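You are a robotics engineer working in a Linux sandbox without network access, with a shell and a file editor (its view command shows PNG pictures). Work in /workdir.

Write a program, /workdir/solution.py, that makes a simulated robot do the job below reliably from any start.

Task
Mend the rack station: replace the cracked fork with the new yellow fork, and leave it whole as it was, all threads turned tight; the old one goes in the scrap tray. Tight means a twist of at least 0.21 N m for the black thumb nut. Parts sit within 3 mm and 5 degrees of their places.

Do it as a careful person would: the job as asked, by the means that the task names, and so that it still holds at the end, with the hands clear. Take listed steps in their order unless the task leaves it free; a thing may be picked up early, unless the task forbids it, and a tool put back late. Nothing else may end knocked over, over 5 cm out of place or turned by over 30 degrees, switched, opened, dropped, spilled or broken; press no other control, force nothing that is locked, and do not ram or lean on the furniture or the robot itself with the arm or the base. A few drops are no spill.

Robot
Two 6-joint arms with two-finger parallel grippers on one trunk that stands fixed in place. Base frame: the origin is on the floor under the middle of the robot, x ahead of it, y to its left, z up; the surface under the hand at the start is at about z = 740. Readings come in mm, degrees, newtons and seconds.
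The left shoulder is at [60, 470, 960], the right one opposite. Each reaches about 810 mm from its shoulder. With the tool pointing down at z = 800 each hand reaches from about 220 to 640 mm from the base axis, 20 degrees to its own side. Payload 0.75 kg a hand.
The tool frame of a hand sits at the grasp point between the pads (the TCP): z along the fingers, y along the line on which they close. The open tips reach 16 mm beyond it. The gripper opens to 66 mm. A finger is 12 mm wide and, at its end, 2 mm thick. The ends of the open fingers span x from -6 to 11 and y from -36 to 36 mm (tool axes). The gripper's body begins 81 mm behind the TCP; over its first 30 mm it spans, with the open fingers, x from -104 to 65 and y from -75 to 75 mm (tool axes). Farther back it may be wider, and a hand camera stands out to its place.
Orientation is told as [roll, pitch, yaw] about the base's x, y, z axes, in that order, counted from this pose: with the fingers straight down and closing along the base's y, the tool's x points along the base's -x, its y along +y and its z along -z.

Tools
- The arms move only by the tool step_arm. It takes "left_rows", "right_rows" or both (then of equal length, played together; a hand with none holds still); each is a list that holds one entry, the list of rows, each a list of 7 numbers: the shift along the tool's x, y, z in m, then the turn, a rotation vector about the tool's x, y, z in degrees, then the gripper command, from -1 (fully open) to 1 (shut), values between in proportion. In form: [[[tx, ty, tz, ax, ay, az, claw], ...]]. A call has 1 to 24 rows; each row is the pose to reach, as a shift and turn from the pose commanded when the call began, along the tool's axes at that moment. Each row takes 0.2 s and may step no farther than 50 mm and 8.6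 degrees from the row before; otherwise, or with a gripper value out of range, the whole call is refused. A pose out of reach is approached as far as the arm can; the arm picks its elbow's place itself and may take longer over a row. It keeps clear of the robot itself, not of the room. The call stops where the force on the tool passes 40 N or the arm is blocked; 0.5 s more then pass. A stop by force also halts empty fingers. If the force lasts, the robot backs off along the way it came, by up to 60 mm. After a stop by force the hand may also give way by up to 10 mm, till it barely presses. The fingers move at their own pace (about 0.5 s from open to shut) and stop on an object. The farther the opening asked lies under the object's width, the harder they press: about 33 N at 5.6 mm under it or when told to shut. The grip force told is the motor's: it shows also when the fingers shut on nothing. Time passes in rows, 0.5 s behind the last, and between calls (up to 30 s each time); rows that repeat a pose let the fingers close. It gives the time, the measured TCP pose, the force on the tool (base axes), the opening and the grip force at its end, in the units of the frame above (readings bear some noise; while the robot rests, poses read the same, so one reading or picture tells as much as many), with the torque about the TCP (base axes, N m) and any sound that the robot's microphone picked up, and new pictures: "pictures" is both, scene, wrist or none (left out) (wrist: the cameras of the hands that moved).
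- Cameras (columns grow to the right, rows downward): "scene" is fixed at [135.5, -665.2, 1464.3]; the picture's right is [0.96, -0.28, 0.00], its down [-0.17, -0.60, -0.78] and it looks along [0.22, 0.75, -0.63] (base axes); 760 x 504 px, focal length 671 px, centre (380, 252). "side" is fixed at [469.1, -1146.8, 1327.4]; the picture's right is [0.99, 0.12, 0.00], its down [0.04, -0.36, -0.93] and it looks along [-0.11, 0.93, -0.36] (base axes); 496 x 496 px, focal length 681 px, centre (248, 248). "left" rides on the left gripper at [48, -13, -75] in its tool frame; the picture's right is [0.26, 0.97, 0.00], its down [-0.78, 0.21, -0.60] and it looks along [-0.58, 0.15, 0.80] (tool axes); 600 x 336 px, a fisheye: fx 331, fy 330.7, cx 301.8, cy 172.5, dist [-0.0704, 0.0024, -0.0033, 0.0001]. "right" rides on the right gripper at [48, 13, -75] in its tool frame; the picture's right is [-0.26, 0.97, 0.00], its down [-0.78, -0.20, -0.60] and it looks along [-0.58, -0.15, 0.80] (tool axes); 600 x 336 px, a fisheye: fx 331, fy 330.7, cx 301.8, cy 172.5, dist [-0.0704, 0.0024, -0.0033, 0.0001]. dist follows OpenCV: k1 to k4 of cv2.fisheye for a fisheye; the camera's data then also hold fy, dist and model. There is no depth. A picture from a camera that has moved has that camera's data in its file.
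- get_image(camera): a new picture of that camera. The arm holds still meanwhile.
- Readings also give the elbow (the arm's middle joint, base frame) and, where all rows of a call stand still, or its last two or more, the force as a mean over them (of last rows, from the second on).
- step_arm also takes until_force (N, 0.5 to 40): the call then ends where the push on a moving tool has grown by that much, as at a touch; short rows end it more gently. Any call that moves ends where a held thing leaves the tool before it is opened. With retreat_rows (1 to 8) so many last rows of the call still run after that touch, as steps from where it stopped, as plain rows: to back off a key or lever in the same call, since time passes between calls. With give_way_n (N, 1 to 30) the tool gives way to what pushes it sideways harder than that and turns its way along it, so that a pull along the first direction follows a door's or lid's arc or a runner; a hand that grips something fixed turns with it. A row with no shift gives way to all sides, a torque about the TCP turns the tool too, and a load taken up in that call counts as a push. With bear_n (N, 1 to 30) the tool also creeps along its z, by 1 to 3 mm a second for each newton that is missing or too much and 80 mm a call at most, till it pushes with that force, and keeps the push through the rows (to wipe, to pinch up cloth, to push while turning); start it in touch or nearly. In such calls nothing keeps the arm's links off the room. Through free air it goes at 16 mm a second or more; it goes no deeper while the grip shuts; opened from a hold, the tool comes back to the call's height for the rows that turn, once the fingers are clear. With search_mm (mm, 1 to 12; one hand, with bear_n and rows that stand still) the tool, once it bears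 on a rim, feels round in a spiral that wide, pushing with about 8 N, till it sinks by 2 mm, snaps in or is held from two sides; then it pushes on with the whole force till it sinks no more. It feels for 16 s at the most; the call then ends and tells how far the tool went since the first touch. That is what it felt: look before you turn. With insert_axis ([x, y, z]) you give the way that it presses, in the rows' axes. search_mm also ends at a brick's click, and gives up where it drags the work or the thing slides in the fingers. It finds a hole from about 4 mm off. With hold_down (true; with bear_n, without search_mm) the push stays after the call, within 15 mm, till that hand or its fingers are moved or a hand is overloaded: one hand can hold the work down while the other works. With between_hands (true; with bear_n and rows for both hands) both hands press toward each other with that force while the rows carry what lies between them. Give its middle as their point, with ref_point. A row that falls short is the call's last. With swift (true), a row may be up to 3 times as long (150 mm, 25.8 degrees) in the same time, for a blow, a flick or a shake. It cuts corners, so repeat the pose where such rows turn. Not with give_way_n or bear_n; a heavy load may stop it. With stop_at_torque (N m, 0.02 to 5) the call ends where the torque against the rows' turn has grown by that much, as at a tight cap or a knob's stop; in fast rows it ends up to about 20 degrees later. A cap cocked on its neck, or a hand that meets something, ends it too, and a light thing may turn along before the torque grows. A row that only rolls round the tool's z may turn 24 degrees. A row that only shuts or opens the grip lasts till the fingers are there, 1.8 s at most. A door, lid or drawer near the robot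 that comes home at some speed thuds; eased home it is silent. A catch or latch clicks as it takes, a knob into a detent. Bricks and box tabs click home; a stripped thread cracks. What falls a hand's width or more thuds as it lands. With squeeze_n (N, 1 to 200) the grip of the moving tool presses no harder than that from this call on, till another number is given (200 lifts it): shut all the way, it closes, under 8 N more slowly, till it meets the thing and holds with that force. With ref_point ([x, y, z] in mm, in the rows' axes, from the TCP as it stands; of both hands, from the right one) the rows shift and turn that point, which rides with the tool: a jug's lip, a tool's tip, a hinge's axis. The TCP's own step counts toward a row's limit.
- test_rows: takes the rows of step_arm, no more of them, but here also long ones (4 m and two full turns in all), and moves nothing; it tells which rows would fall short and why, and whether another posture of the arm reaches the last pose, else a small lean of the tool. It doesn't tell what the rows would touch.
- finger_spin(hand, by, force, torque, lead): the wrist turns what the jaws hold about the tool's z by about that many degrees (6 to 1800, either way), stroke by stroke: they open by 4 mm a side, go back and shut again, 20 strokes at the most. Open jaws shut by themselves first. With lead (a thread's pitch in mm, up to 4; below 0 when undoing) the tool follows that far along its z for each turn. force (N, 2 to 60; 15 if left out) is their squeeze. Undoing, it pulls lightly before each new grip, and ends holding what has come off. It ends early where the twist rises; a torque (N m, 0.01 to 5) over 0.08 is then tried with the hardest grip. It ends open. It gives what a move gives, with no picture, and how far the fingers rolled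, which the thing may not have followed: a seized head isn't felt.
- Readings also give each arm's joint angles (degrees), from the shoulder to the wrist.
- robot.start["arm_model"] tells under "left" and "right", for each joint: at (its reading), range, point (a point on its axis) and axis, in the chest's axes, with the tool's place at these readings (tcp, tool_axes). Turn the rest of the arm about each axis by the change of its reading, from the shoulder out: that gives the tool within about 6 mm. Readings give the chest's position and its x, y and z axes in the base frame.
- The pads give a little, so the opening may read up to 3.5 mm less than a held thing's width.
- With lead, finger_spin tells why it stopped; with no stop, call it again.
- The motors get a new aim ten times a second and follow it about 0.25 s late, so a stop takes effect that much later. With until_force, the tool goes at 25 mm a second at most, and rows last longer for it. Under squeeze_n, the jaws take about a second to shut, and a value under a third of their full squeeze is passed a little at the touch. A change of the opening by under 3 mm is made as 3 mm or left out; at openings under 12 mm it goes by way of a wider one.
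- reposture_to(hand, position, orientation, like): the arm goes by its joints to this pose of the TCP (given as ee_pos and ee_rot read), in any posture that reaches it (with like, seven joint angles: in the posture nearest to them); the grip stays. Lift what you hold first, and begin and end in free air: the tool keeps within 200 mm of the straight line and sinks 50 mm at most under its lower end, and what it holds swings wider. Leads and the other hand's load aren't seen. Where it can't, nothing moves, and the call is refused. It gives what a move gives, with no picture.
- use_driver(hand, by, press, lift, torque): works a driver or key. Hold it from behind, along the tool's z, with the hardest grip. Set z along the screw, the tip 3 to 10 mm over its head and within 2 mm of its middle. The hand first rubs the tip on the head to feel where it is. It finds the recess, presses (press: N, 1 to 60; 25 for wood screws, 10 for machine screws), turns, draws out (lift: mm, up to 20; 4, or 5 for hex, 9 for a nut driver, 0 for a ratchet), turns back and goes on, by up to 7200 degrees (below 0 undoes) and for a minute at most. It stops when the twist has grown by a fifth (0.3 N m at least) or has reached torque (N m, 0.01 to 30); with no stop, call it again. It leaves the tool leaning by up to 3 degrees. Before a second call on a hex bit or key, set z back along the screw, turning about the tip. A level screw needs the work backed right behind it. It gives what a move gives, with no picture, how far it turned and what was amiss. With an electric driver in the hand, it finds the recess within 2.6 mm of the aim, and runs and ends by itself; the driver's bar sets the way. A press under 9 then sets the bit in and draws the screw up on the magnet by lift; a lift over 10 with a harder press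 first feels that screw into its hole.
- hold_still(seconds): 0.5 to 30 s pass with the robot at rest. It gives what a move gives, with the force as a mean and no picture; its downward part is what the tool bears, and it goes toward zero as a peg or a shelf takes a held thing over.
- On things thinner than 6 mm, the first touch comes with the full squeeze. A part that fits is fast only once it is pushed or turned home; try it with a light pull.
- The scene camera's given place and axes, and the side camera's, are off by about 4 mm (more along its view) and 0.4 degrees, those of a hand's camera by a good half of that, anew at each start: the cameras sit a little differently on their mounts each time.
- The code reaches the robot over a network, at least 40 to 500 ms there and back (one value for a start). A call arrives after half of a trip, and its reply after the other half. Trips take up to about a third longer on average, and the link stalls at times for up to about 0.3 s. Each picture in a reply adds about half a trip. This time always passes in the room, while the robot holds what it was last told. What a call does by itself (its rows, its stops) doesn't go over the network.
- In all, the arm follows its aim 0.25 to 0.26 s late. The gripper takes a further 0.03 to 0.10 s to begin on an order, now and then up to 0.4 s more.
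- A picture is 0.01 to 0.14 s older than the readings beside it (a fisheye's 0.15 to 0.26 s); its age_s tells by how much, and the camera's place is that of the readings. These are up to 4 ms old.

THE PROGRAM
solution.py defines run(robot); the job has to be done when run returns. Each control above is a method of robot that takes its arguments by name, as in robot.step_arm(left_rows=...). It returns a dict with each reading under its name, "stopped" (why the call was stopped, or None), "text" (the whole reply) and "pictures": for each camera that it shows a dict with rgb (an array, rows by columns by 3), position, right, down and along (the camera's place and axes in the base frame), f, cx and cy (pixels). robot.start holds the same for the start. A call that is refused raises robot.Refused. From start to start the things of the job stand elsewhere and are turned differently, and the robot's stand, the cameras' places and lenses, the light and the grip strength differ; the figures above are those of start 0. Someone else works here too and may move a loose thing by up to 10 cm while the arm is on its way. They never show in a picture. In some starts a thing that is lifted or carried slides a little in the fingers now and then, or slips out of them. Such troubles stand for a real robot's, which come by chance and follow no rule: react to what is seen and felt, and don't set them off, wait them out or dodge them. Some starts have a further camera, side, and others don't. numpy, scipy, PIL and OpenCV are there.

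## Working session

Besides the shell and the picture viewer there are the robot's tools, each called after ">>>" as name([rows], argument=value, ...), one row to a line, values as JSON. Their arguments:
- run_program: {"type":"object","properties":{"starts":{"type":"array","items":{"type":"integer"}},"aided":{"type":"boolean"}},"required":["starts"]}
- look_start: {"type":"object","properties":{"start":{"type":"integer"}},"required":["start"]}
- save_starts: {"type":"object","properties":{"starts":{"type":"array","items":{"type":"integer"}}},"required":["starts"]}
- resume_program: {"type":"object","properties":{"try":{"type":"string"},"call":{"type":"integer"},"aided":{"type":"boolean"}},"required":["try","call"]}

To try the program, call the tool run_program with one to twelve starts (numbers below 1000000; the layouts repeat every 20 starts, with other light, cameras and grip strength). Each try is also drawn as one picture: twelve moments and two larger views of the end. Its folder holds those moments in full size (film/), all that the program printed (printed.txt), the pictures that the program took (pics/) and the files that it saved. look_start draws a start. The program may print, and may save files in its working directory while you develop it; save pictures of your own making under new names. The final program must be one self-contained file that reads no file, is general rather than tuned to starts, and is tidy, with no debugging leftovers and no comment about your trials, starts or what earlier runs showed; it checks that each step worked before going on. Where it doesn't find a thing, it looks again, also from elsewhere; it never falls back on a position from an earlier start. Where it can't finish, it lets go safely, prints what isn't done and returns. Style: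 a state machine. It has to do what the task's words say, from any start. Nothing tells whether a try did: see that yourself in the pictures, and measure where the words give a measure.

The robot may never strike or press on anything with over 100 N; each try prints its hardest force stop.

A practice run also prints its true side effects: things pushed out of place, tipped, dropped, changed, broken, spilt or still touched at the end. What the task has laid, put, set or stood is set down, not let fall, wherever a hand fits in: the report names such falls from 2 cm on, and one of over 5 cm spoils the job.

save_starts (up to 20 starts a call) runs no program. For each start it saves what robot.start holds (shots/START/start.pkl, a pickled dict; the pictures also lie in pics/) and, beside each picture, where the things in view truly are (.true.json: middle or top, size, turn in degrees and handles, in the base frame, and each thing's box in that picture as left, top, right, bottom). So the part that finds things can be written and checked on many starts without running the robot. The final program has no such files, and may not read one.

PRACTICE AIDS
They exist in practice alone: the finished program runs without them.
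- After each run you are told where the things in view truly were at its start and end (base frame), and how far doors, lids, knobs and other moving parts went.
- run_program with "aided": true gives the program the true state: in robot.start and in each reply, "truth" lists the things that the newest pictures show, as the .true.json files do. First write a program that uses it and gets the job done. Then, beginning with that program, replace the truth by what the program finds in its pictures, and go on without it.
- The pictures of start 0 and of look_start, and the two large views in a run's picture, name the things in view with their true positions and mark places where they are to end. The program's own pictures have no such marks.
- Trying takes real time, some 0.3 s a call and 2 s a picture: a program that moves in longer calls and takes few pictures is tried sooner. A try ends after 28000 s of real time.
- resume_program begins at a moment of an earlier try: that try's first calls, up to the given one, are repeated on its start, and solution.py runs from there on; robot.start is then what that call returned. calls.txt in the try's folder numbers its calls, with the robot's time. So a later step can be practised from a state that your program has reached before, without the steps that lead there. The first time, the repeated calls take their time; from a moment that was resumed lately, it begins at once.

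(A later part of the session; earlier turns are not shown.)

```bash
cd /workdir && cat dev/p5_arm.py dev/p6_room.py
```

```text
# --------------------------------------------------------------------------
# The arms
# --------------------------------------------------------------------------

TOOL_LENGTH = 199.75
FULL_REACH = 604.5
WRIST_REACH = 601.0
FULL_GAP = 66.0
PLAY = np.array([0.32, 0.8, 0.42, 0.09, 0.17, 0.36])
SAG = np.array([0.0, -0.03, -0.8, -0.1, 0.35, 0.0])
STRETCH_SAG = np.array([0.0, -0.36, 0.58, 0.0, -0.3, 0.0])
JOINT_MARGIN = np.array([5.0, 5.0, 5.0, 5.0, 5.0, 9.0])
LEAST_WRIST_BEND = 11.0
SOFT_LANDING = (8, 15, 15, 12, 9, 6, 4, 3, 2, 1.5, 1, 0.5, 0.2, 0, 0)
TIPS = pose((0, 0, 13))
WANDER = np.array([1.0, 1.0, 1.0, 0.4, 0.4, 0.4])


class Chain:
    """An arm's six joints."""

    def __init__(self, model, chest):
        used = [k for k, axis in enumerate(model["axis"]) if any(axis)]
        self.used = used
        self.rest = np.array(model["at"], float)[used]
        self.limits = np.array(model["range"], float)[used]
        self.limits[4, 0] = LEAST_WRIST_BEND
        self.axes = unit(np.array(model["axis"], float)[used] @ chest[:3, :3].T)
        self.points = carry(chest, np.array(model["point"], float)[used])
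        u, _, v = np.linalg.svd(np.array(model["tool_axes"], float).T)
        self.tool = chest @ pose(model["tcp"], u @ v)
        self.shoulder = self.points[1]
        self.clockwise = np.sign(self.axes[5] @ self.tool[:3, 2])

    def forward(self, joints):
        """The tool's pose, and how it is nudged by a degree of each joint."""
        link = np.eye(4)
        axes, points = [], []
        for axis, point, swing in zip(self.axes, self.points, turn(self.axes * (joints - self.rest)[:, None])):
            axes.append(link[:3, :3] @ axis)
            points.append(carry(link, point))
            link = link @ pose(point - swing @ point, swing)
        tool = link @ self.tool
        return tool, np.r_[np.radians(1) * np.cross(axes, tool[:3, 3] - points).T, np.array(axes).T]

    def seed(self, target):
        """Joint angles in the usual posture, with the shoulder and the wrist turned toward the target."""
        joints = self.rest.copy()
        before, after = self.tool[:2, 3] - self.shoulder[:2], target[:2, 3] - self.shoulder[:2]
        joints[0] += np.sign(self.axes[0][2]) * wrap(np.degrees(np.arctan2(*after[::-1]) - np.arctan2(*before[::-1])))
        joints[5] += self.clockwise * yaw_of(inv(self.forward(joints)[0]) @ target)
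        return joints

    def solve(self, target, joints):
        joints = np.array(joints, float)
        wrist = target[:3, 3] - TOOL_LENGTH * target[:3, 2] - self.shoulder
        target = pose(-unit(wrist) * max(np.linalg.norm(wrist) - FULL_REACH, 0)) @ target
        for _ in range(40):
            tool, jacobian = self.forward(joints)
            miss = between(tool, target)
            if np.abs(miss).max() < 0.003:
                break
            step = np.linalg.solve(jacobian.T @ jacobian + 1e-5 * np.eye(6), jacobian.T @ miss)
            joints += step * min(1, 15 / np.abs(step).max())
            joints[2] = max(joints[2], 14.0)
        return joints

    def stretch(self, tool):
        return np.linalg.norm(tool[:3, 3] - TOOL_LENGTH * tool[:3, 2] - self.shoulder)


class Arm:
    """One arm. Poses given to it are true ones; it allows for its own misreading and its joints' friction."""

    def __init__(self, robot, side):
        self.robot, self.side = robot, side
        start = robot.start
        u, _, v = np.linalg.svd(np.array(start["chest axes"], float).T)
        self.chain = Chain(start["arm_model"][side], pose(start["chest position"], u @ v))
        self.absorb(start)
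        self.aim = self.read.copy()
        self.claw = -1.0
        self.sag = SAG.copy()
        self.lead = np.zeros(6)
        self.bias = np.zeros(18)
        self.bias_doubt = spread(1.5, 1, 1, 2.5, 2.5, 2, 10, 10, 3, 1, 1, 1.5, *WANDER)
        self.last_seen = self.read.copy()
        view = View(start["pictures"][side])
        self.mount = inv(locate(view, fingers(self.gap), inv(view.told) @ self.read, spread(2, 2, 2.5, .25, .25, .25)).at)

    def absorb(self, reply):
        def value(name):
            return reply[f"{self.side}_{name}"]

        self.read = pose(value("ee_pos"), Rotation.from_euler("xyz", value("ee_rot"), degrees=True).as_matrix() @ DOWN)
        self.joints = self.chain.solve(self.read, np.array(value("joint angles"), float)[self.chain.used])
        self.gap, self.grip = value("finger_gap"), value("finger_force")
        self.force, self.torque = np.array(value("ft_force"), float), np.array(value("torque"), float)

    # What the arm reads against where it is.

    def bias_map(self, joints):
        return np.c_[self.chain.forward(joints)[1], np.eye(6), np.eye(6)]

    @property
    def tool(self):
        return nudge(self.read, self.bias_map(self.joints) @ self.bias)

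    def as_read(self, target):
        read, joints = target, self.chain.seed(target)
        for _ in range(3):
            joints = self.chain.solve(read, joints)
            read = nudge(target, -self.bias_map(joints) @ self.bias)
        return read

    def wander(self):
        """Lets the local part of the misreading fade with the way travelled."""
        step = between(self.last_seen, self.read)
        kept = np.exp(-(1.0 + np.linalg.norm(step[:3]) + np.linalg.norm(step[3:])) / 150)
        fade = np.r_[np.ones(12), np.full(6, kept)]
        self.bias *= fade
        self.bias_doubt *= np.outer(fade, fade)
        self.bias_doubt[12:, 12:] += (1 - kept ** 2) * spread(*WANDER)
        self.last_seen = self.read.copy()

    def tool_doubt(self):
        mapping = self.bias_map(self.joints)
        return mapping @ self.bias_doubt @ mapping.T

    def learn(self, tool, doubt):
        """Takes in that the tool is at this pose, which leaves this doubt."""
        mapping = self.bias_map(self.joints)
        before = self.tool_doubt()
        gain = self.bias_doubt @ mapping.T @ np.linalg.inv(before)
        self.bias = self.bias + gain @ (between(self.read, tool) - mapping @ self.bias)
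        self.bias_doubt = self.bias_doubt - gain @ (before - doubt) @ gain.T

    # Seeing.

    def look(self):
        view = View(self.robot.get_image(camera=self.side)["pictures"][self.side])
        view.blockers = [(shape, inv(self.mount) @ place) for shape, place in fingers(self.gap)]
        self.wander()
        return view

    def sight(self, view, group, at, doubt=np.zeros((6, 6)), others=(), least=0.5):
        """Finds a group near the pose at, and learns from that where the tool is. Gives its pose and the fit."""
        tool, own = self.tool, self.tool_doubt()
        back = inv(tool @ self.mount)
        turned = np.kron(np.eye(2), back[:3, :3])
        lever = np.eye(6)
        lever[:3, 3:] = np.radians(1) * np.cross(np.eye(3), at[:3, 3] - tool[:3, 3]).T
        moved = -turned @ lever
        prior = moved @ own @ moved.T + turned @ doubt @ turned.T
        fit = locate(view, group, back @ at, prior, [(shape, back @ place) for shape, place in others])
        if fit.score < least:
            return None, fit
        known = np.linalg.inv(prior)
        at = nudge(at, doubt @ turned.T @ known @ between(back @ at, fit.at))
        gain = own @ moved.T @ known
        self.learn(at @ inv(self.mount @ fit.at), own - gain @ (prior - fit.doubt) @ gain.T)
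        return at, fit

    # Moving.

    def within_reach(self, target, lift=0.0):
        """The target, leant about the fingertips as little as lets the arm reach it and a lift above it."""
        high = raised(target, lift)
        spare = WRIST_REACH + self.chain.stretch(high) - self.chain.stretch(self.as_read(high))
        axis = unit(np.cross(target[:3, 3] - self.chain.shoulder, UP))
        for lean in np.arange(0, 45, 0.5):
            leant = nudge(target @ TIPS, np.r_[0, 0, 0, lean * axis]) @ inv(TIPS)
            if self.chain.stretch(raised(leant, lift)) <= spare:
                break
        return leant

    def joints_at(self, read):
        joints = self.chain.solve(read, self.chain.seed(read))
        joints[5] = wrap(joints[5])
        return joints

    def reaches(self, target, lift):
        """Whether the target and a lift above it lie within the arm's length and its joints' ranges."""
        if self.chain.stretch(raised(target, lift)) > WRIST_REACH + 25:
            return False
        read = self.as_read(raised(target, lift))
        joints = self.joints_at(read)
        low, high = self.chain.limits.T + JOINT_MARGIN * np.array([[1], [-1]])
        return self.chain.stretch(read) <= WRIST_REACH + 1 and bool(np.all((joints > low) & (joints < high)))

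    def send(self, aims, **options):
        """Plays commanded poses as rows."""
        rows = []
        for aim in aims:
            step = inv(self.aim) @ aim
            rows.append([*map(float, step[:3, 3] / 1000), *map(float, turn_of(step)), float(self.claw)])
        reply = self.robot.step_arm(**{f"{self.side}_rows": [rows]}, **options)
        self.absorb(reply)
        self.aim = self.read if reply["stopped"] or "out of reach" in reply["text"] else aims[-1]
        return reply

    def play_joints(self, path):
        """Plays commanded joint angles, in as many rows and calls as they need."""
        aims, last = [], self.aim
        for joints in path:
            step = between(last, self.chain.forward(joints)[0])
            count = int(max(np.linalg.norm(step[:3]) / 48, np.linalg.norm(step[3:]) / 8.2)) + 1
            aims += [nudge(last, step * (k + 1) / count) for k in range(count)]
            last = aims[-1]
        for k in range(0, len(aims), 24):
            reply = self.send(aims[k:k + 24])
            if self.aim is self.read:
                break
        return reply

    def follow(self, way, free=True, fade=1.0):
        """Goes through these joint angles, each joint led by its friction's play; free moves teach the sag."""
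        begin, path = self.joints, []
        for before, joints in zip([begin, *way], way):
            self.lead = np.clip(fade * self.lead + (joints - before) / 0.1, -1, 1)
            path.append(joints + self.sag + STRETCH_SAG / np.sin(np.radians(joints[2] / 2)) + self.lead * PLAY)
        reply = self.play_joints(path)
        if free and not reply["stopped"]:
            short = way[-1] - self.joints
            self.sag += 0.5 * short / max(1.0, np.abs(short).max() / 1.5)
        return reply

    def course(self, begin, end, pace):
        """Read poses on the straight way, with the wrist turning the way that its range allows."""
        twist = self.chain.clockwise * (self.joints_at(end)[5] - self.joints_at(begin)[5])
        step = between(begin, end @ rolled(-twist))
        count = int(max(np.linalg.norm(step[:3]) / pace, np.linalg.norm(step[3:] + twist * end[:3, 2]) / 7)) + 1
        shares = [*np.arange(1, count) / count, 1 - 0.4 / count, 1 - 0.1 / count, 1, 1]
        return [nudge(begin, step * share) @ rolled(twist * share) for share in shares]

    def way_through(self, reads):
        way = [self.joints]
        for read in reads:
            way.append(self.chain.solve(read, way[-1]))
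        return way[1:]

    def go(self, target, pace=30.0, free=True, wiggle=0.0):
        """Goes straight to the target by pace a row, the wrist circling by wiggle degrees on the way."""
        way = self.way_through(self.course(self.read, self.as_read(self.within_reach(target)), pace))
        for k in range(len(way) - 3):
            way[k] = way[k] + wiggle * np.array([0, 0, 0, np.cos(1.1 * k), np.sin(1.1 * k), 2 * np.sin(0.7 * k)])
        return self.follow(way, free)

    def settle(self, target, flat, height):
        """Lands on the target anew until it is met within flat and height, which widen try by try. Tells if it is."""
        goal = self.as_read(target)
        for slack in (1, 1, 1.2, 1.4, 1.7, 2.0, 2.3, 2.6):
            miss = between(self.read, goal) / slack
            if np.linalg.norm(miss[:2]) <= flat and abs(miss[2]) <= height and np.abs(miss[3:]).max() <= flat:
                return True
            self.follow(self.way_through(raised(goal, rise) for rise in SOFT_LANDING), fade=0.8)
        return False

    @property
    def twist(self):
        """Where the wrist stands in its range, clockwise from above."""
        return self.chain.clockwise * self.joints[5]

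    def roll(self, angle, pace=23.0, rest=0, **options):
        """Turns the wrist alone, clockwise from above for angles above zero, and rests for so many rows."""
        count = int(abs(angle) / pace) + 1
        aims = [self.aim @ rolled(angle * (k + 1) / count) for k in range(count)]
        reply = self.send(aims + aims[-1:] * rest, **options)
        if reply["stopped"]:
            self.follow([self.joints], free=False)
        return reply

    @property
    def resistance(self):
        """The torque against a clockwise turn of the wrist."""
        return -self.torque @ self.read[:3, 2]

    def fingers_to(self, gap, **options):
        self.claw = 1 - 2 * gap / FULL_GAP
        return self.send([self.aim] * 2, **options)


def hand_at(x, y, z, yaw, lean=0.0):
    """The tool pointing down, its fingers swung by lean away from its camera's side."""
    return upright(x, y, z, yaw) @ tipped(-lean) @ pose(matrix=DOWN)


def pinch_at(x, y, z, yaw, lean=0.0):
    """The same, with the middle of the fingertips at that place."""
    return hand_at(x, y, z, yaw, lean) @ pose((-3.5, 0, -14))

# --------------------------------------------------------------------------
# The room that is left on the table
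# --------------------------------------------------------------------------

CELL = 2.0
CELLS = grid(0, 900, -700, 700, CELL).reshape(450, 700, 3)
STAND_FRONT, STAND_TOP, STAND_BERTH = 180.0, 837.0, 66.0
CLUTTER_HEIGHT = 45.0
LEAFLET_HEIGHT, LEAFLET_SLOPE = 270.0, 1.4
UNSEEN_GROUND = np.full(CELLS.shape[:2], TABLE_Z + 200, np.float32)


def cells(points):
    index = np.round((points[..., :2] - CELLS[0, 0, :2]) / CELL).astype(int)
    return np.clip(index, 0, np.array(CELLS.shape[:2]) - 1)


def widened(image, margin):
    size = 2 * int(round(margin / CELL)) + 1
    return cv2.dilate(image, cv2.getStructuringElement(cv2.MORPH_ELLIPSE, (size, size)))


def tops(things):
    """The height of the things over each cell, zero where there are none."""
    heights = np.zeros(CELLS.shape[:2], np.float32)
    for corners in sorted((carry(at, hull) for shape, at in things for hull in shape.hulls), key=lambda c: c[:, 2].max()):
        cv2.fillConvexPoly(heights, cv2.convexHull(cells(corners)[:, ::-1].astype(np.int32)), float(corners[:, 2].max()))
    return heights


def bare_vote(view, camera, things):
    """For each cell: 1 where it shows as the plain top that the things stand on, -1 where not, 0 where it is hidden."""
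    local = carry(inv(camera), CELLS)
    pixels = view.project(local)
    shown = view.inside(pixels) & (local[..., 2] > 0)
    shown[shown] = np.isinf(trace([(shape, inv(camera) @ at) for shape, at in things] + view.blockers, unit(local[shown]))[0])
    plain = shown & (sample(np.linalg.norm(np.dstack(view.gradients(1.5)), axis=2) / (view.light + 30), pixels) < 1.2)
    taken = tops(things)
    seeds = plain & (widened(taken, 45) > 0) & (widened(taken, 15) == 0)
    if seeds.sum() < 200:
        return np.zeros(shown.shape)
    colours = sample(cv2.GaussianBlur(view.planes, (0, 0), 1.5), pixels)
    usual = np.median(colours[seeds], axis=0)
    plain &= np.all(np.abs(colours - usual) < usual[0] * np.array([0.35, 0.09, 0.07]), axis=2)
    return shown * (2.0 * joined(plain, seeds) - 1)


def joined(region, seeds):
    """The pieces of the region that hold a fair share of the seeds."""
    labels = cv2.connectedComponents(cv2.erode(region.astype(np.uint8), np.ones((3, 3))), connectivity=4)[1]
    votes = np.bincount(labels[seeds], minlength=labels.max() + 1)
    votes[0] = 0
    return widened((votes[labels] > 0.04 * seeds.sum()).astype(np.uint8), 4) > 0


def ground_heights(sights, things, station):
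    """Heights to keep above: the table where it is bare, the leaflet behind the station, clutter elsewhere."""
    votes = np.array([bare_vote(view, camera, things) for view, camera in sights])
    under = widened(tops(things), 24) > 0
    bare = joined(under | (votes.max(0) > 0) & (votes.sum(0) >= 0), under)
    pieces, sizes = cv2.connectedComponentsWithStats((~bare).astype(np.uint8))[1:3]
    bare |= sizes[pieces, cv2.CC_STAT_AREA] < 150
    inward = CELL * cv2.distanceTransform((~bare).astype(np.uint8), cv2.DIST_L2, 5)
    behind = carry(inv(station), CELLS)[..., 0] > 40
    heights = TABLE_Z + ~bare * np.minimum(6 + LEAFLET_SLOPE * inward, np.where(behind, LEAFLET_HEIGHT, CLUTTER_HEIGHT))
    heights[CELLS[..., 0] < STAND_FRONT] = STAND_TOP
    return heights.astype(np.float32)


def sheet(x0, x1, y0, y1, z, step):
    x, y = np.meshgrid(*(np.linspace(a, b, int((b - a) / step) + 2) for a, b in ((x0, x1), (y0, y1))))
    return np.c_[x.ravel(), y.ravel(), np.full(x.size, z)]


HAND_BODY = np.r_[sheet(-33, 33, -78, 78, -78, 14), sheet(40, 68, -28, 28, -72, 14), sheet(-126, -45, -28, 28, -83, 14)]
FINGER = np.concatenate([sheet(np.interp(-z, (-16, 16, 67), (-3, -12, -31)), np.interp(-z, (-16, 16, 67), (10, 15, 26)),
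                               0, np.interp(-z, (-16, 16, 67), (2, 15, 33)), z, 7)
                         for z in (16, 8, 0, -8, -16, -26, -36, -50, -67)])


def finger_points(gap):
    points = FINGER + (0, gap / 2, 0)
    return np.r_[points, points * (1, -1, 1)]


class Relief:
    """The heights of everything on the table, to test hands and their loads against."""

    def __init__(self, ground, things):
        self.heights = {0: np.maximum(ground, tops(things))}

    def room(self, points, margin):
        """How far the points stay above everything within the margin around them."""
        if margin not in self.heights:
            self.heights[margin] = widened(self.heights[0], margin)
        index = cells(points)
        return float(np.min(points[:, 2] - self.heights[margin][index[:, 0], index[:, 1]]))

    def admits(self, tool, gap, extra=0):
        """Whether a hand fits in at this pose, with some extra margin for its body."""
        return ((extra < 0 or tool[0, 3] > STAND_FRONT + STAND_BERTH)
                and self.room(carry(tool, HAND_BODY), 8 + extra) > 6 + extra / 2
                and self.room(carry(tool, finger_points(gap)), 4) > 0)
```

```bash
cd /workdir && cat dev/p7_plan.py dev/p75_find.py
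```

```text
# --------------------------------------------------------------------------
# The parts, and the choice of arm, grip and place for each move
# --------------------------------------------------------------------------

Place = Enum("Place", "SEAT TABLE TRAY HAND LOST")
BETWEEN_ARMS = pose((320, 0, TABLE_Z))
EASY_REACH = 550.0
SPINNING_GRIP = hand_at(0, 0, 25, 0)


class Setback(Exception):
    """A step has not worked out."""


class Part:
    """A loose thing: what is known of its kind, and where it is believed to be."""

    def __init__(self, name, shape, seat=None, grips=(), width=0.0, opening=FULL_GAP, lead=0.0, rest=0.0, period=360,
                 tint=None, lies=(0,)):
        self.name, self.shape, self.seat, self.grips = name, shape, seat, grips
        self.width, self.opening = width, opening
        self.lead, self.rest = lead, rest
        self.period, self.tint, self.lies = period, tint, lies
        self.top = shape.points[:, 2].max()
        self.cloud = shape.points[::3]
        self.twins = [rolled(a) for a in range(15, 180, 15)] if shape is HOLDER else [] if shape is BAR else [pose((0, 0, 26.1 if shape is NUT else 12), turn((180, 0, 0)))]
        self.yaw_step = 30 if shape is NUT else 12
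        self.place, self.at = Place.LOST, None
        self.tight = self.run_down = True

    @property
    def lift(self):
        """How far it must rise in its seat's direction to come free."""
        return self.lead + 8

    @property
    def group(self):
        return [(self.shape, pose())]


class Kit:
    """All loose things of the job. A part's lead is the height over its seat at which it meets its pins or studs."""

    def __init__(self):
        fork_grips = [hand_at(-18, 0, 20, 0, 20), hand_at(-22, 0, 18.5, 180, -18), hand_at(-28, 0, 19, 0),
                      hand_at(-30, 0, 19, 180), hand_at(-16, 0, 20, 0, 32), hand_at(-20, 0, 20, 180, 20),
                      hand_at(-20, 0, 18.5, 0, -18)]
        fork_grips += [pinch_at(x, 0, 5.3, yaw, lean) for x in (-24, -42) for lean in (10, -8) for yaw in (0, 180)]
        bar_grips = [pinch_at(0, 5 * side, 6.3, -90 * side, lean) for lean in (0, 14, 28, -12) for side in (1, -1)]
        nut_grips = [pinch_at(0, 0, 12, side * yaw, lean) for yaw in (50, 20, 80) for lean in (0, 24) for side in (1, -1)]
        holder_grips = [pinch_at(0, 0, 62.5, side * yaw, lean) for yaw in (60, 30, 90, 0, 135) for lean in (0, 20)
                        for side in (1, -1)]
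        fork = dict(seat=pose((0, 0, BLOCK_TOP)), grips=fork_grips, width=55.0, lead=PIN_TOP - BLOCK_TOP,
                    lies=(0, 180, 90, 35, -35, 140, -140))
        self.old_fork = Part("the cracked fork", OLD_FORK, tint=OCHRE, **fork)
        self.new_fork = Part("the yellow fork", NEW_FORK, tint=YELLOW, **fork)
        self.bar = Part("the clamp bar", BAR, pose((0, 0, BAR_SEAT)), bar_grips, 23.6, 40.0, STUD_TOP - BAR_SEAT, period=180, lies=(0, 90))
        self.nuts = [Part(f"the {name} nut", NUT, pose((0, side * STUD_Y, NUT_SEAT)),
                          nut_grips, 28.6, 44.0, STUD_TOP - NUT_SEAT, rest=8.0, period=0, lies=(0, 180, 42, 90))
                     for name, side in (("right", -1), ("left", 1))]
        self.holder = Part("the tool holder", HOLDER, pose((SLOT_X, 0, HOLDER_SEAT)), holder_grips, 29.5, period=180, lies=(0, 90, 105))
        self.tray = Part("the scrap tray", TRAY, period=180, tint=RED)
        self.all = [self.old_fork, self.new_fork, self.bar, *self.nuts, self.holder, self.tray]

    def things(self, *but):
        return [(part.shape, part.at) for part in self.all if part not in but and part.place not in (Place.HAND, Place.LOST)]

    def nut_to_turn(self):
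        """Once the forks are changed: a nut that only lies on its stud, else the higher loose one if both are on."""
        loose = [nut for nut in self.nuts if nut.place is self.new_fork.place is Place.SEAT and not nut.tight]
        if not all(nut.place is Place.SEAT for nut in self.nuts):
            loose = [nut for nut in loose if not nut.run_down]
        return max(loose, key=lambda nut: nut.at[2, 3], default=None)

    def need(self):
        """The part that has to move next and its goal, or None when all are where they belong."""
        if self.old_fork.place is Place.SEAT:
            for part in (self.holder, *self.nuts, self.bar):
                if part.place is Place.SEAT:
                    return part, Place.TABLE
        if self.old_fork.place is not Place.TRAY:
            return self.old_fork, Place.TRAY
        for part in (self.new_fork, self.bar, *self.nuts[::-1], self.holder):
            if part.place is not Place.SEAT:
                return part, Place.SEAT
        return None


@dataclass
class Move:
    """One part's way from its start to a target; grip is the tool's pose in the part's frame."""
    part: Part
    arm: Arm
    grip: np.ndarray
    start: np.ndarray
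    goal: Place
    target: np.ndarray


class Planner:
    """Finds a way for one part among all the others. Variants above zero shuffle the choice of spots."""

    def __init__(self, part, kit, arms, station, ground, variant=0):
        self.part, self.kit, self.arms, self.station, self.variant = part, kit, arms, station, variant
        self.relief = Relief(ground, [(BASE, station)] + kit.things(part))
        self.seat = station @ part.seat
        self.extra = 0

    def can(self, arm, tool, lift=12.0):
        return (arm.chain.stretch(tool) < WRIST_REACH + 25 and self.relief.admits(tool, self.part.opening, self.extra)
                and arm.reaches(tool, lift))

    def holds(self):
        """Each arm with each grip, the better ones first: an arm near its full stretch is unsteady."""
        def stretch(arm, grip):
            return arm.chain.stretch(self.seat @ grip)

        if self.part in self.kit.nuts and self.part.place is Place.SEAT:
            arm = min(self.arms, key=lambda arm: stretch(arm, SPINNING_GRIP))
            facing = np.sign(self.seat[1, 3] - arm.chain.shoulder[1])
            return [(arm, inv(self.seat) @ arm.within_reach(self.seat @ rolled(facing * yaw) @ SPINNING_GRIP, self.part.lift))
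                    for yaw in (50, 20, 80)]
        ranked = [(k / 4 + max(stretch(arm, grip) - EASY_REACH, 0) / 15 + stretch(arm, grip) / 1000, arm, grip)
                  for k, grip in enumerate(self.part.grips) for arm in self.arms]
        return [hold[1:] for hold in sorted(ranked, key=lambda hold: hold[0])]

    def starts(self, at, holds, seated=False):
        """The holds that can take the part at this pose, each with that pose as turned for it."""
        turns = (0,) if self.part.period or seated else sorted(range(-150, 181, 30), key=abs)
        for arm, grip in holds:
            for angle in turns:
                if self.can(arm, at @ rolled(angle) @ grip, self.part.lift if seated else 12.0):
                    yield arm, grip, at @ rolled(angle)
                    break

    def targets(self, goal):
        """The poses that the part may be put in, the better ones first."""
        if goal is Place.SEAT:
            return [self.seat]
        if goal is Place.TRAY:
            spots = carry(self.kit.tray.at, sheet(-36, 36, -16, 16, TRAY_FLOOR, 9))
            spots, margin = spots[np.argsort(np.linalg.norm(spots - self.kit.tray.at[:3, 3], axis=1))], 8
        else:
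            spots, margin = self.free_spots(), 16 + self.extra
        yaws = yaw_of(self.part.at) + np.array(sorted(range(-165, 181, 15), key=abs))
        centring = pose(-self.part.shape.middle * (1, 1, 0))
        turned = [rolled(yaw) @ centring for yaw in yaws[:1 if self.part is self.kit.holder else None]]
        clouds = [carry(at, self.part.cloud) for at in turned]
        return (pose(spot) @ at for spot in spots for at, cloud in zip(turned, clouds)
                if self.relief.room(cloud + spot, margin) > -0.5)

    def free_spots(self):
        """Bare spots around the station: near it for low parts, away from all work for the tall holder."""
        x, y = self.station[:2, 3]
        spots = grid(x - 210, x + 31, y - 285, y + 271, 15)

        def away(at):
            return np.linalg.norm(spots - at[:3, 3], axis=1)

        if self.part is self.kit.holder:
            work = [self.station, self.kit.tray.at, self.kit.new_fork.at @ pose(NEW_FORK.middle)]
            cost = -np.min([away(at) for at in work], axis=0) - 0.5 * away(BETWEEN_ARMS)
        elif self.part in (self.kit.old_fork, self.kit.new_fork):
            cost = away(BETWEEN_ARMS)
        else:
            cost = away(self.seat) + 2 * np.maximum(170 - away(BETWEEN_ARMS), 0)
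        cost += np.random.default_rng([self.variant, self.kit.all.index(self.part)]).normal(0, 25 * self.variant, len(spots))
        return [spot for spot in spots[np.argsort(cost)]
                if self.relief.room(spot[None], 44 if self.part is self.kit.holder else 30) > -0.5]

    def ends(self, goal, holds):
        """Each target with each of the holds that can bring the part there."""
        for target in self.targets(goal):
            for hold in holds:
                if self.can(hold[0], target @ hold[1], self.part.lift if goal is Place.SEAT else 12.0):
                    yield hold, target

    def fetch(self, goal):
        """The move that brings the part to the goal, or to a spot on the table from where another hold can."""
        part, holds, seated = self.part, self.holds(), self.part.place is Place.SEAT
        for relay, self.extra in ((False, 10), (False, 0), (True, 10), (True, 0), (False, -4), (True, -4)):
            starts = list(self.starts(self.seat if seated else part.at, holds, seated))
            later = [hold for hold in holds if relay and any(self.ends(goal, [hold]))]
            if not starts or relay and not later:
                continue
            for (arm, grip, at), target in self.ends(Place.TABLE if relay else goal, starts):
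                if not relay or any(self.starts(target, later)):
                    return Move(part, arm, grip, at, Place.TABLE if relay else goal, target)
        return None

    def put_away(self, arm, grip, goal, wished):
        """The target for the part that this arm holds: the one wished for, if that will do."""
        grip, self.extra = raised(grip, 4), -4
        if self.relief.room(carry(wished, self.part.cloud), 6) > -0.5:
            for angle in (0,) if self.part.period else sorted(range(-165, 181, 15), key=abs):
                if self.can(arm, wished @ rolled(angle) @ grip):
                    return wished @ rolled(angle)
        for self.extra in (10, 0, -4):
            for _, target in self.ends(goal, [(arm, grip)]):
                return target
        raise Setback(f"there is no room for {self.part.name}")


def rehearse(kit, arms, station, ground, variant, first=None):
    """Plays the rest of the job through in thought, after a first need if given. Gives the moves and whether they end it."""
    states = [(part.place, part.at) for part in kit.all]
    moves, need = [], first or kit.need()
    while need and len(moves) < 16:
        move = Planner(need[0], kit, arms, station, ground, variant).fetch(need[1])
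        if move is None:
            break
        moves.append(move)
        move.part.place, move.part.at = move.goal, move.target
        need = kit.need()
    for part, (place, at) in zip(kit.all, states):
        part.place, part.at = place, at
    return moves, need is None


def next_move(kit, arms, station, ground):
    """The first move of a way that ends the job, else of the way that gets farthest."""
    nut = kit.nut_to_turn()
    first = (nut, Place.SEAT) if nut else None
    parked = [part for part in (kit.holder, kit.bar, *kit.nuts) if part.place is Place.TABLE]
    trials = [(variant, first) for variant in range(6)]
    trials += [(variant, (part, Place.TABLE)) for variant in (1, 3) for part in parked]
    best = []
    for variant, opening in trials:
        moves, whole = rehearse(kit, arms, station, ground, variant, opening)
        if whole:
            return moves[0]
        if opening == first and len(moves) > len(best):
            best = moves
    if not best:
        raise Setback(f"no hand can move {(first or kit.need())[0].name}")
    return best[0]


# --------------------------------------------------------------------------
# The search for a part that has fallen or been moved
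# --------------------------------------------------------------------------

ROUGH = spread(5, 5, 1.5, 1, 1, 6)
FLAT = spread(3, 3, 0.5, 0.5, 0.5, 5)
TWIN = spread(1, 1, 1, 2, 2, 5)
SIGHT_DOUBT = spread(1.2, 1.2, 1.2, 0.5, 0.5, 0.5)


def turned_doubt(doubt, frame):
    turned = np.kron(np.eye(2), frame[:3, :3])
    return turned @ doubt @ turned.T


def seen_from(camera, things):
    return [(shape, inv(camera) @ at) for shape, at in things]


def unhidden(points, things):
    """Which of the points, told in a camera's frame like the things, lie in front of them all."""
    return trace(things, unit(points))[0] > np.linalg.norm(points, axis=1)


def mark_belies(view, at, others):
    """How far a picture speaks against a nut's being this way up: its top face alone bears a white stroke."""
    facing = -unit(at[:3, 3]) @ at[:3, 2]
    points = carry(at, np.concatenate([ring(radius, 19 if facing > 0 else 7.1, count=60) for radius in (8.5, 10, 11.5)]))
    pixels = view.project(points)
    shown = (view.inside(pixels) & unhidden(points, others + view.blockers)).reshape(3, -1).all(0)
    if abs(facing) < 0.3 or shown.mean() < 0.5 or np.linalg.norm(at[:3, 3]) > 0.9 * view.focus[0]:
        return 0.0
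    light = sample(view.planes[..., 0], pixels.reshape(3, -1, 2))[:, shown]
    marked = np.median(light, axis=0).max() > 1.4 * np.median(light) + 30
    if marked:
        return float(facing < 0)
    return float(facing > 0) * shown.mean() ** 4


class Finder:
    """Fits one part, however it lies, to sights: pictures, each with its camera's pose."""

    def __init__(self, part, kit, station):
        self.part, self.kit, self.station = part, kit, station
        self.others = [(BASE, station)] + kit.things(part)
        self.heights = widened(tops(self.others), 4)

    def judge(self, at, sights, doubt):
        """Draws the part from this pose on to its edges in each sight in turn. Gives the mean score and the pose."""
        centring = pose(self.part.shape.middle)
        group, at = [(self.part.shape, inv(centring))], at @ centring
        found = expected = 0
        for view, camera in sights:
            back, others = inv(camera), seen_from(camera, self.others)
            fit = locate(view, group, back @ at, turned_doubt(doubt + SIGHT_DOUBT, back), others, tries=2)
            at, doubt = camera @ fit.at, turned_doubt(fit.doubt, camera)
            if self.part.shape is NUT:
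                fit.score -= 0.25 * mark_belies(view, fit.at @ inv(centring), others)
            found, expected = found + fit.score * fit.count, expected + fit.count
        return found / (expected + 10 * len(sights)), at @ inv(centring)

    def guesses(self, view, camera, spots, count):
        """Likely poses on the table at these spots, or on what stands there."""
        part, heights = self.part, self.heights[tuple(cells(spots).T)]
        spots = np.r_[spots, np.c_[spots[:, :2], heights][heights > 0]]
        for tip in part.lies:
            lie = part.shape.lying(tip)
            yaws = range(0, 360 if tip % 180 and part.shape is not BAR else part.period or 1, part.yaw_step)
            for at in scan(view, camera, [(part.shape, lie)], spots, yaws, self.others, part.tint, count):
                yield at @ lie

    def is_free(self, at):
        """Whether the part has room there."""
        middle, cloud = carry(at, self.part.shape.middle), carry(at, self.part.cloud)
        return cloud[:, 2].min() > TABLE_Z - 6 and not any(
            np.linalg.norm(carry(place, shape.middle) - middle) < 11 or shape.holds(carry(inv(place), cloud), 4.5)
            for shape, place in self.others)

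    def hints(self, sight):
        """The poses that one sight suggests, each after its score."""
        x, y = self.station[:2, 3]
        spots = grid(max(x - 260, STAND_FRONT), x + 130, y - 420, y + 320, 4)
        fits = [self.judge(at, [sight], ROUGH) for at in self.guesses(*sight, spots, 3)]
        return [fit for fit in fits if self.is_free(fit[1])]

    def identify(self, hint, sights):
        """The best score and pose near a hinted one. A pose that lies flat is preferred to one that leans."""
        part = self.part
        x, y, _ = carry(hint, part.shape.middle)
        spots = grid(x - 30, x + 31, y - 30, y + 31, 3)
        loose = spread(*[max(4, 0.07 * np.ptp(part.cloud, axis=0).max())] * 3, 9, 9, 5)

        def near(at):
            return np.linalg.norm(carry(at, part.shape.middle)[:2] - (x, y)) < 50

        def ranked(fits):
            return sorted((fit for fit in fits if near(fit[1]) and self.is_free(fit[1])), key=lambda fit: -fit[0])

        def leaning(at, order, doubt):
            score, at = self.judge(self.judge(at, order, doubt)[1], sights, FLAT)
            return score - 0.04, at, order

        starts = [(at, sights) for at in (hint, self.station @ raised(part.seat, 0 if part.run_down else part.rest))]
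        for k, sight in enumerate(sights):
            starts += [(at, sights[k:] + sights[:k]) for at in self.guesses(*sight, spots, 6 if part.shape is BAR else 2)]
        fits = ranked((*self.judge(at, order, FLAT), order) for at, order in starts if near(at))
        fits = ranked(fits + [leaning(at, order, loose) for _, at, order in fits[:8]])
        if fits:
            fits = ranked(fits + [(*self.judge(fits[0][1] @ twin, sights, TWIN), sights) for twin in part.twins])
        return fits
```

```bash
cd /workdir && sed -n 1,280p dev/p8_job.py
```

```text
# --------------------------------------------------------------------------
# The job
# --------------------------------------------------------------------------

State = Enum("State", "SURVEY CHOOSE SEARCH APPROACH UNSCREW GRASP SET_DOWN LOWER_ON RUN_DOWN TIGHTEN SLIDE_IN INSPECT "
                      "RECOVER RETIRE DONE")

PITCH = 1.25
STROKE_END = 160.0
GROOVE_PLAY = 2.0
GROOVE_FEELS = np.array([(0, 0), (-2, 0), (2, 0), (0, 1.5), (0, -1.5), (-3.5, 0), (3.5, 0)], float)
FIRST_GAP = 1.2
TOUCH_TWIST = 0.14
TIGHT_TWIST = 0.36
MAX_SETBACKS = 4


def flat_doubt(shift, yaw):
    return spread(shift, shift, 0.05, 0.05, 0.05, yaw)


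class Job:
    """The state machine. Each state's method does its step, checks it, and names the next state."""

    def __init__(self, robot):
        self.robot = robot
        self.arms = [Arm(robot, "left"), Arm(robot, "right")]
        self.kit = Kit()
        self.station = None
        self.ground = UNSEEN_GROUND
        self.move = None
        self.held = None
        self.setbacks = 0

    def run(self, state=State.SURVEY):
        while state is not State.DONE:
            try:
                state = getattr(self, state.name.lower())()
            except (Setback, self.robot.Refused) as trouble:
                self.setbacks += 1
                print(f"{state.name.lower()}: {trouble}")
                state = State.DONE if state is State.RETIRE else State.RECOVER

    # Seeing.

    def things(self, *but):
        return [] if self.station is None else [(BASE, self.station)] + self.kit.things(*but)

    def load_of(self, arm):
        """The part in this hand, if any."""
        if self.move and self.move.arm is arm and self.move.part.place is Place.HAND:
            return self.move.part
        return None

    def look(self, arm):
        """Takes a hand's picture, checks how its load sits, and takes its bearings on the station."""
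        view = arm.look()
        load = self.load_of(arm)
        if load:
            self.watch_load(arm, view, load)
            view.blockers.append((load.shape, inv(arm.mount) @ self.held))
        firm = [part for part in self.kit.all if part.place is Place.SEAT and part.tight]
        group = [(BASE, pose())] + [(part.shape, inv(self.station) @ part.at) for part in firm]
        arm.sight(view, group, self.station, others=self.kit.things(*firm), least=0.4)
        return view

    def watch_load(self, arm, view, load):
        """Follows a part that slides in the fingers."""
        back = inv(arm.tool @ arm.mount)
        others = [(shape, back @ at) for shape, at in self.things()]
        pivot = inv(self.held) @ TIPS
        group, guess = [(load.shape, inv(pivot))], inv(arm.mount) @ TIPS
        still, slid = (locate(view, group, guess, turned_doubt(spread(*sigmas), guess), others)
                       for sigmas in ((0.3, 0.3, 0.3, 0.3, 0.5, 0.3), (3.5, 0.6, 3.5, 1, 6, 1)))
        fit = slid if slid.score > still.score + 0.06 else still
        if fit.score > 0.42:
            self.held = arm.mount @ fit.at @ inv(pivot)

    def confirm(self, arm, view, part, shift=6.0, least=0.5):
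        """Measures anew where a part stands that no hand holds. Tells whether it is there."""
        yaw = 0.05 if not part.period else 0.7 if part is self.kit.holder else shift
        at, _ = arm.sight(view, part.group, part.at, flat_doubt(shift, yaw), self.things(part), least)
        if at is not None:
            part.at = at
        return at is not None

    def insist(self, arm, view, part, least=0.5):
        if not self.confirm(arm, view, part, least=least):
            part.place = Place.LOST
            raise Setback(f"{part.name} is not where it was")

    def sights(self):
        """Pictures of the whole table from ever more places, each with its camera's pose."""
        view = View(self.robot.get_image(camera="scene")["pictures"]["scene"])
        yield view, view.told
        for shift in ((0, 0, 0), (70, -110, -30), (40, 60, -50)):
            for arm in self.arms:
                self.park(arm, shift)
                view = arm.look() if self.station is None else self.look(arm)
                yield view, arm.tool @ arm.mount
                self.park(arm)

    def close_sights(self, spot, distance, lean, floor=0.0):
        """Pictures of a spot from ever other sides, from that distance or as near as the hand may go above the floor."""
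        relief = Relief(np.maximum(self.ground, np.float32(floor)), self.things())
        for yaw in (45, -45, 100, -100, 0, 145, -145):
            views = ((arm, hand_at(*spot, yaw, lean) @ pose(-carry(arm.mount, (0, -0.15 * away, away))))
                     for away in distance + np.arange(0, 121, 20)
                     for arm in sorted(self.arms, key=lambda arm: abs(arm.chain.shoulder[1] - spot[1])))
            for arm, tool in views:
                line = np.linspace(spot + 25 * UP, (tool @ arm.mount)[:3, 3], 40)
                if relief.admits(raised(tool, -15), FULL_GAP, 10) and arm.reaches(tool, 0):
                    if Relief(self.ground, self.things()).room(line[3:], 0) > 0:
                        self.park(self.arms[arm is self.arms[0]])
                        self.travel(arm, tool)
                        yield self.look(arm), arm.tool @ arm.mount
                    break

    def pick_out(self, view, camera, group, spots, yaws, others=(), tint=None):
        """The best fit of the group anywhere on the spots: its pose and its score."""
        back = inv(camera)
        doubt = turned_doubt(spread(5, 5, 1.5, 0.7, 0.7, 5), back)
        fits = [locate(view, group, back @ at, doubt, [(shape, back @ place) for shape, place in others], tries=1)
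                for at in scan(view, camera, group, spots, yaws, others, tint)]
        best = max((fit for fit in fits if fit.count > 20), key=lambda fit: fit.score, default=None)
        if best is None:
            return None, 0.0
        at = camera @ best.at
        return upright(*at[:2, 3], spots[0, 2], yaw_of(at)), best.score

    def find(self, part, sights):
        """Looks for a part on the table until a picture shows it well."""
        x, y = self.station[:2, 3]
        spots = grid(max(x - 280, STAND_FRONT), x + 80, y - 360, y + 340, 4)
        yaws = np.arange(0, part.period or 1, 6 if part is self.kit.tray else 10)
        best, best_score = None, 0.52
        for view, camera in sights:
            at, score = self.pick_out(view, camera, part.group, spots, yaws, self.things(part), part.tint)
            if score > best_score:
                best, best_score = at, score
            if best_score > 0.68:
                break
        if best is None:
            raise Setback(f"{part.name} is nowhere to be seen")
        if part.at is not None and part.period == 180 and abs(wrap(yaw_of(best) - yaw_of(part.at))) > 90:
            best = best @ rolled(180)
        part.place, part.at = Place.TABLE, best

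    # Moving.

    def go(self, arm, target, **options):
        reply = arm.go(target, **options)
        self.check_load(arm)
        if reply["stopped"]:
            raise Setback(f"the {arm.side} arm was stopped")

    def check_load(self, arm):
        load = self.load_of(arm)
        if load and abs(arm.gap - load.width) > 5:
            load.place, load.at = Place.LOST, arm.tool @ self.held
            raise Setback(f"{load.name} has left the hand")

    def travel(self, arm, target):
        """Goes to the target over everything in the way. A load is carried slowly, and no higher than it has to be."""
        load, target = self.load_of(arm), arm.within_reach(target)
        line = [arm.tool, *arm.course(arm.tool, target, 12.0)[:-4], target]
        heights = np.array([tool[2, 3] for tool in line])
        levels = np.full(len(line), heights.min()) if load else heights
        relief = Relief(self.ground, self.things())
        points = np.r_[HAND_BODY, finger_points(arm.gap), carry(self.held, load.cloud) if load else np.zeros((0, 3))]
        for _ in range(2):
            tools = [arm.within_reach(raised(tool, rise)) for tool, rise in zip(line, levels - heights)]
            needed = [tool[2, 3] + 14 - relief.room(carry(tool, points), 16) for tool in tools]
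            levels = np.maximum(levels, 4 * np.ceil(maximum_filter1d(needed, 3) / 4))
        levels = np.minimum(np.maximum.accumulate(levels), np.maximum.accumulate(levels[::-1])[::-1])
        bends = np.flatnonzero(np.r_[True, np.abs(np.diff(levels, 2)) > 0.5, True])
        for stop in [raised(line[k], levels[k] - heights[k]) for k in bends] + [target]:
            if np.abs(between(arm.tool, arm.within_reach(stop))).max() > 4:
                self.go(arm, stop, pace=12.0 if load else 30.0)

    def park(self, arm, shift=(0, 0, 0)):
        """Takes a hand up and out to its own side, from where its camera overlooks the table."""
        side = 1 if arm.side == "left" else -1
        x, y, z = np.array([230, 330, 1030]) + shift
        middle = (450, 0) if self.station is None else self.station[:2, 3] - (60, 0)
        self.travel(arm, hand_at(x, side * y, z, np.degrees(np.arctan2(middle[1] - side * y, middle[0] - x))))

    def draw(self, shift, steps=1):
        """Draws the held part straight out by this shift, and on while the soft arm lags far behind."""
        arm = self.move.arm
        begin, length = arm.tool, np.linalg.norm(shift)
        for share in chain(np.arange(1, steps + 1) / steps, 1 + np.array([4, 8, 12]) / length):
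            self.go(arm, pose(share * shift) @ begin, pace=4.0, free=False)
            if between(begin, arm.tool)[:3] @ unit(shift) > length - 7:
                return
        raise Setback(f"{self.move.part.name} does not come free")

    def holding(self, height):
        """The tool's pose that has the held part this far above its target."""
        return raised(self.move.target, height) @ inv(self.held)

    def off_target(self):
        """The step from its target to where the held part is."""
        return between(self.move.target, self.move.arm.tool @ self.held)

    def press_down(self, rest=0.0, wiggle=0.0):
        """Lowers the held part until the hand lags behind because it stands. Gives its height there."""
        for height in rest - np.array([2.5, 5, 7.5, 10, 13]):
            self.go(self.move.arm, self.holding(height), pace=1.2, free=False, wiggle=wiggle)
            stands = self.off_target()[2]
            if stands - height > 3 and (stands < rest + 2.5 or stands - height > 10):
                break
        return stands

    def let_go(self, place):
        """Opens the hand, draws it up clear of the part and measures where that stands."""
        part, arm = self.move.part, self.move.arm
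        at = arm.tool @ self.held
        arm.fingers_to(part.opening)
        floor = self.move.target[2, 3] + (part.rest if place is Place.SEAT else 0)
        part.place, part.at = place, upright(*at[:2, 3], floor, yaw_of(at))
        self.go(arm, raised(arm.tool, self.clear_height() + 10), pace=15.0, free=False)
        return self.look(arm)

    def clear_height(self):
        """How far over its grip the fingertips are clear of the part's top."""
        return self.move.part.top + 26 - self.move.grip[2, 3]

    # States.

    def survey(self):
        kit = self.kit
        for arm in self.arms:
            self.park(arm)
        seated = [kit.old_fork, kit.bar, *kit.nuts, kit.holder]
        group = [(BASE, pose())] + [(part.shape, part.seat) for part in seated]
        for view, camera in self.sights():
            at, score = self.pick_out(view, camera, group, grid(280, 640, -300, 300, 5), range(-30, 31, 10))
            if score > 0.52:
                self.station = at
                break
        else:
            raise Setback("the station is nowhere to be seen")
        for part in seated:
            part.place, part.at = Place.SEAT, self.station @ part.seat
        sights = self.sights()
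        first = list(islice(sights, 3))
        for part in (kit.tray, kit.new_fork):
            self.find(part, chain(first, sights))
        self.ground = ground_heights(first, self.things(), self.station)
        return State.CHOOSE

    def choose(self):
        if any(part.place is Place.LOST for part in self.kit.all):
            return State.SEARCH
        if not self.kit.nut_to_turn() and not self.kit.need():
            return State.INSPECT
        self.move = None
        self.move = next_move(self.kit, self.arms, self.station, self.ground)
        if self.move.part.place is not Place.SEAT:
            self.move.part.at = self.move.start
        return State.APPROACH

    def search(self):
        for arm in self.arms:
            self.park(arm)
        for part in self.kit.all:
            if part.place is Place.LOST:
                self.find(part, self.sights())
        return State.CHOOSE

    def approach(self):
        """Comes down over the part with open fingers, looking at each height."""
        part, arm, grip = self.move.part, self.move.arm, self.move.grip
        self.park(self.arms[arm is self.arms[0]])
        clear = self.clear_height()
        self.travel(arm, raised(part.at @ grip, clear + 45))
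        arm.fingers_to(part.opening)
        for height in (clear, 0, 0):
            view = self.look(arm)
```

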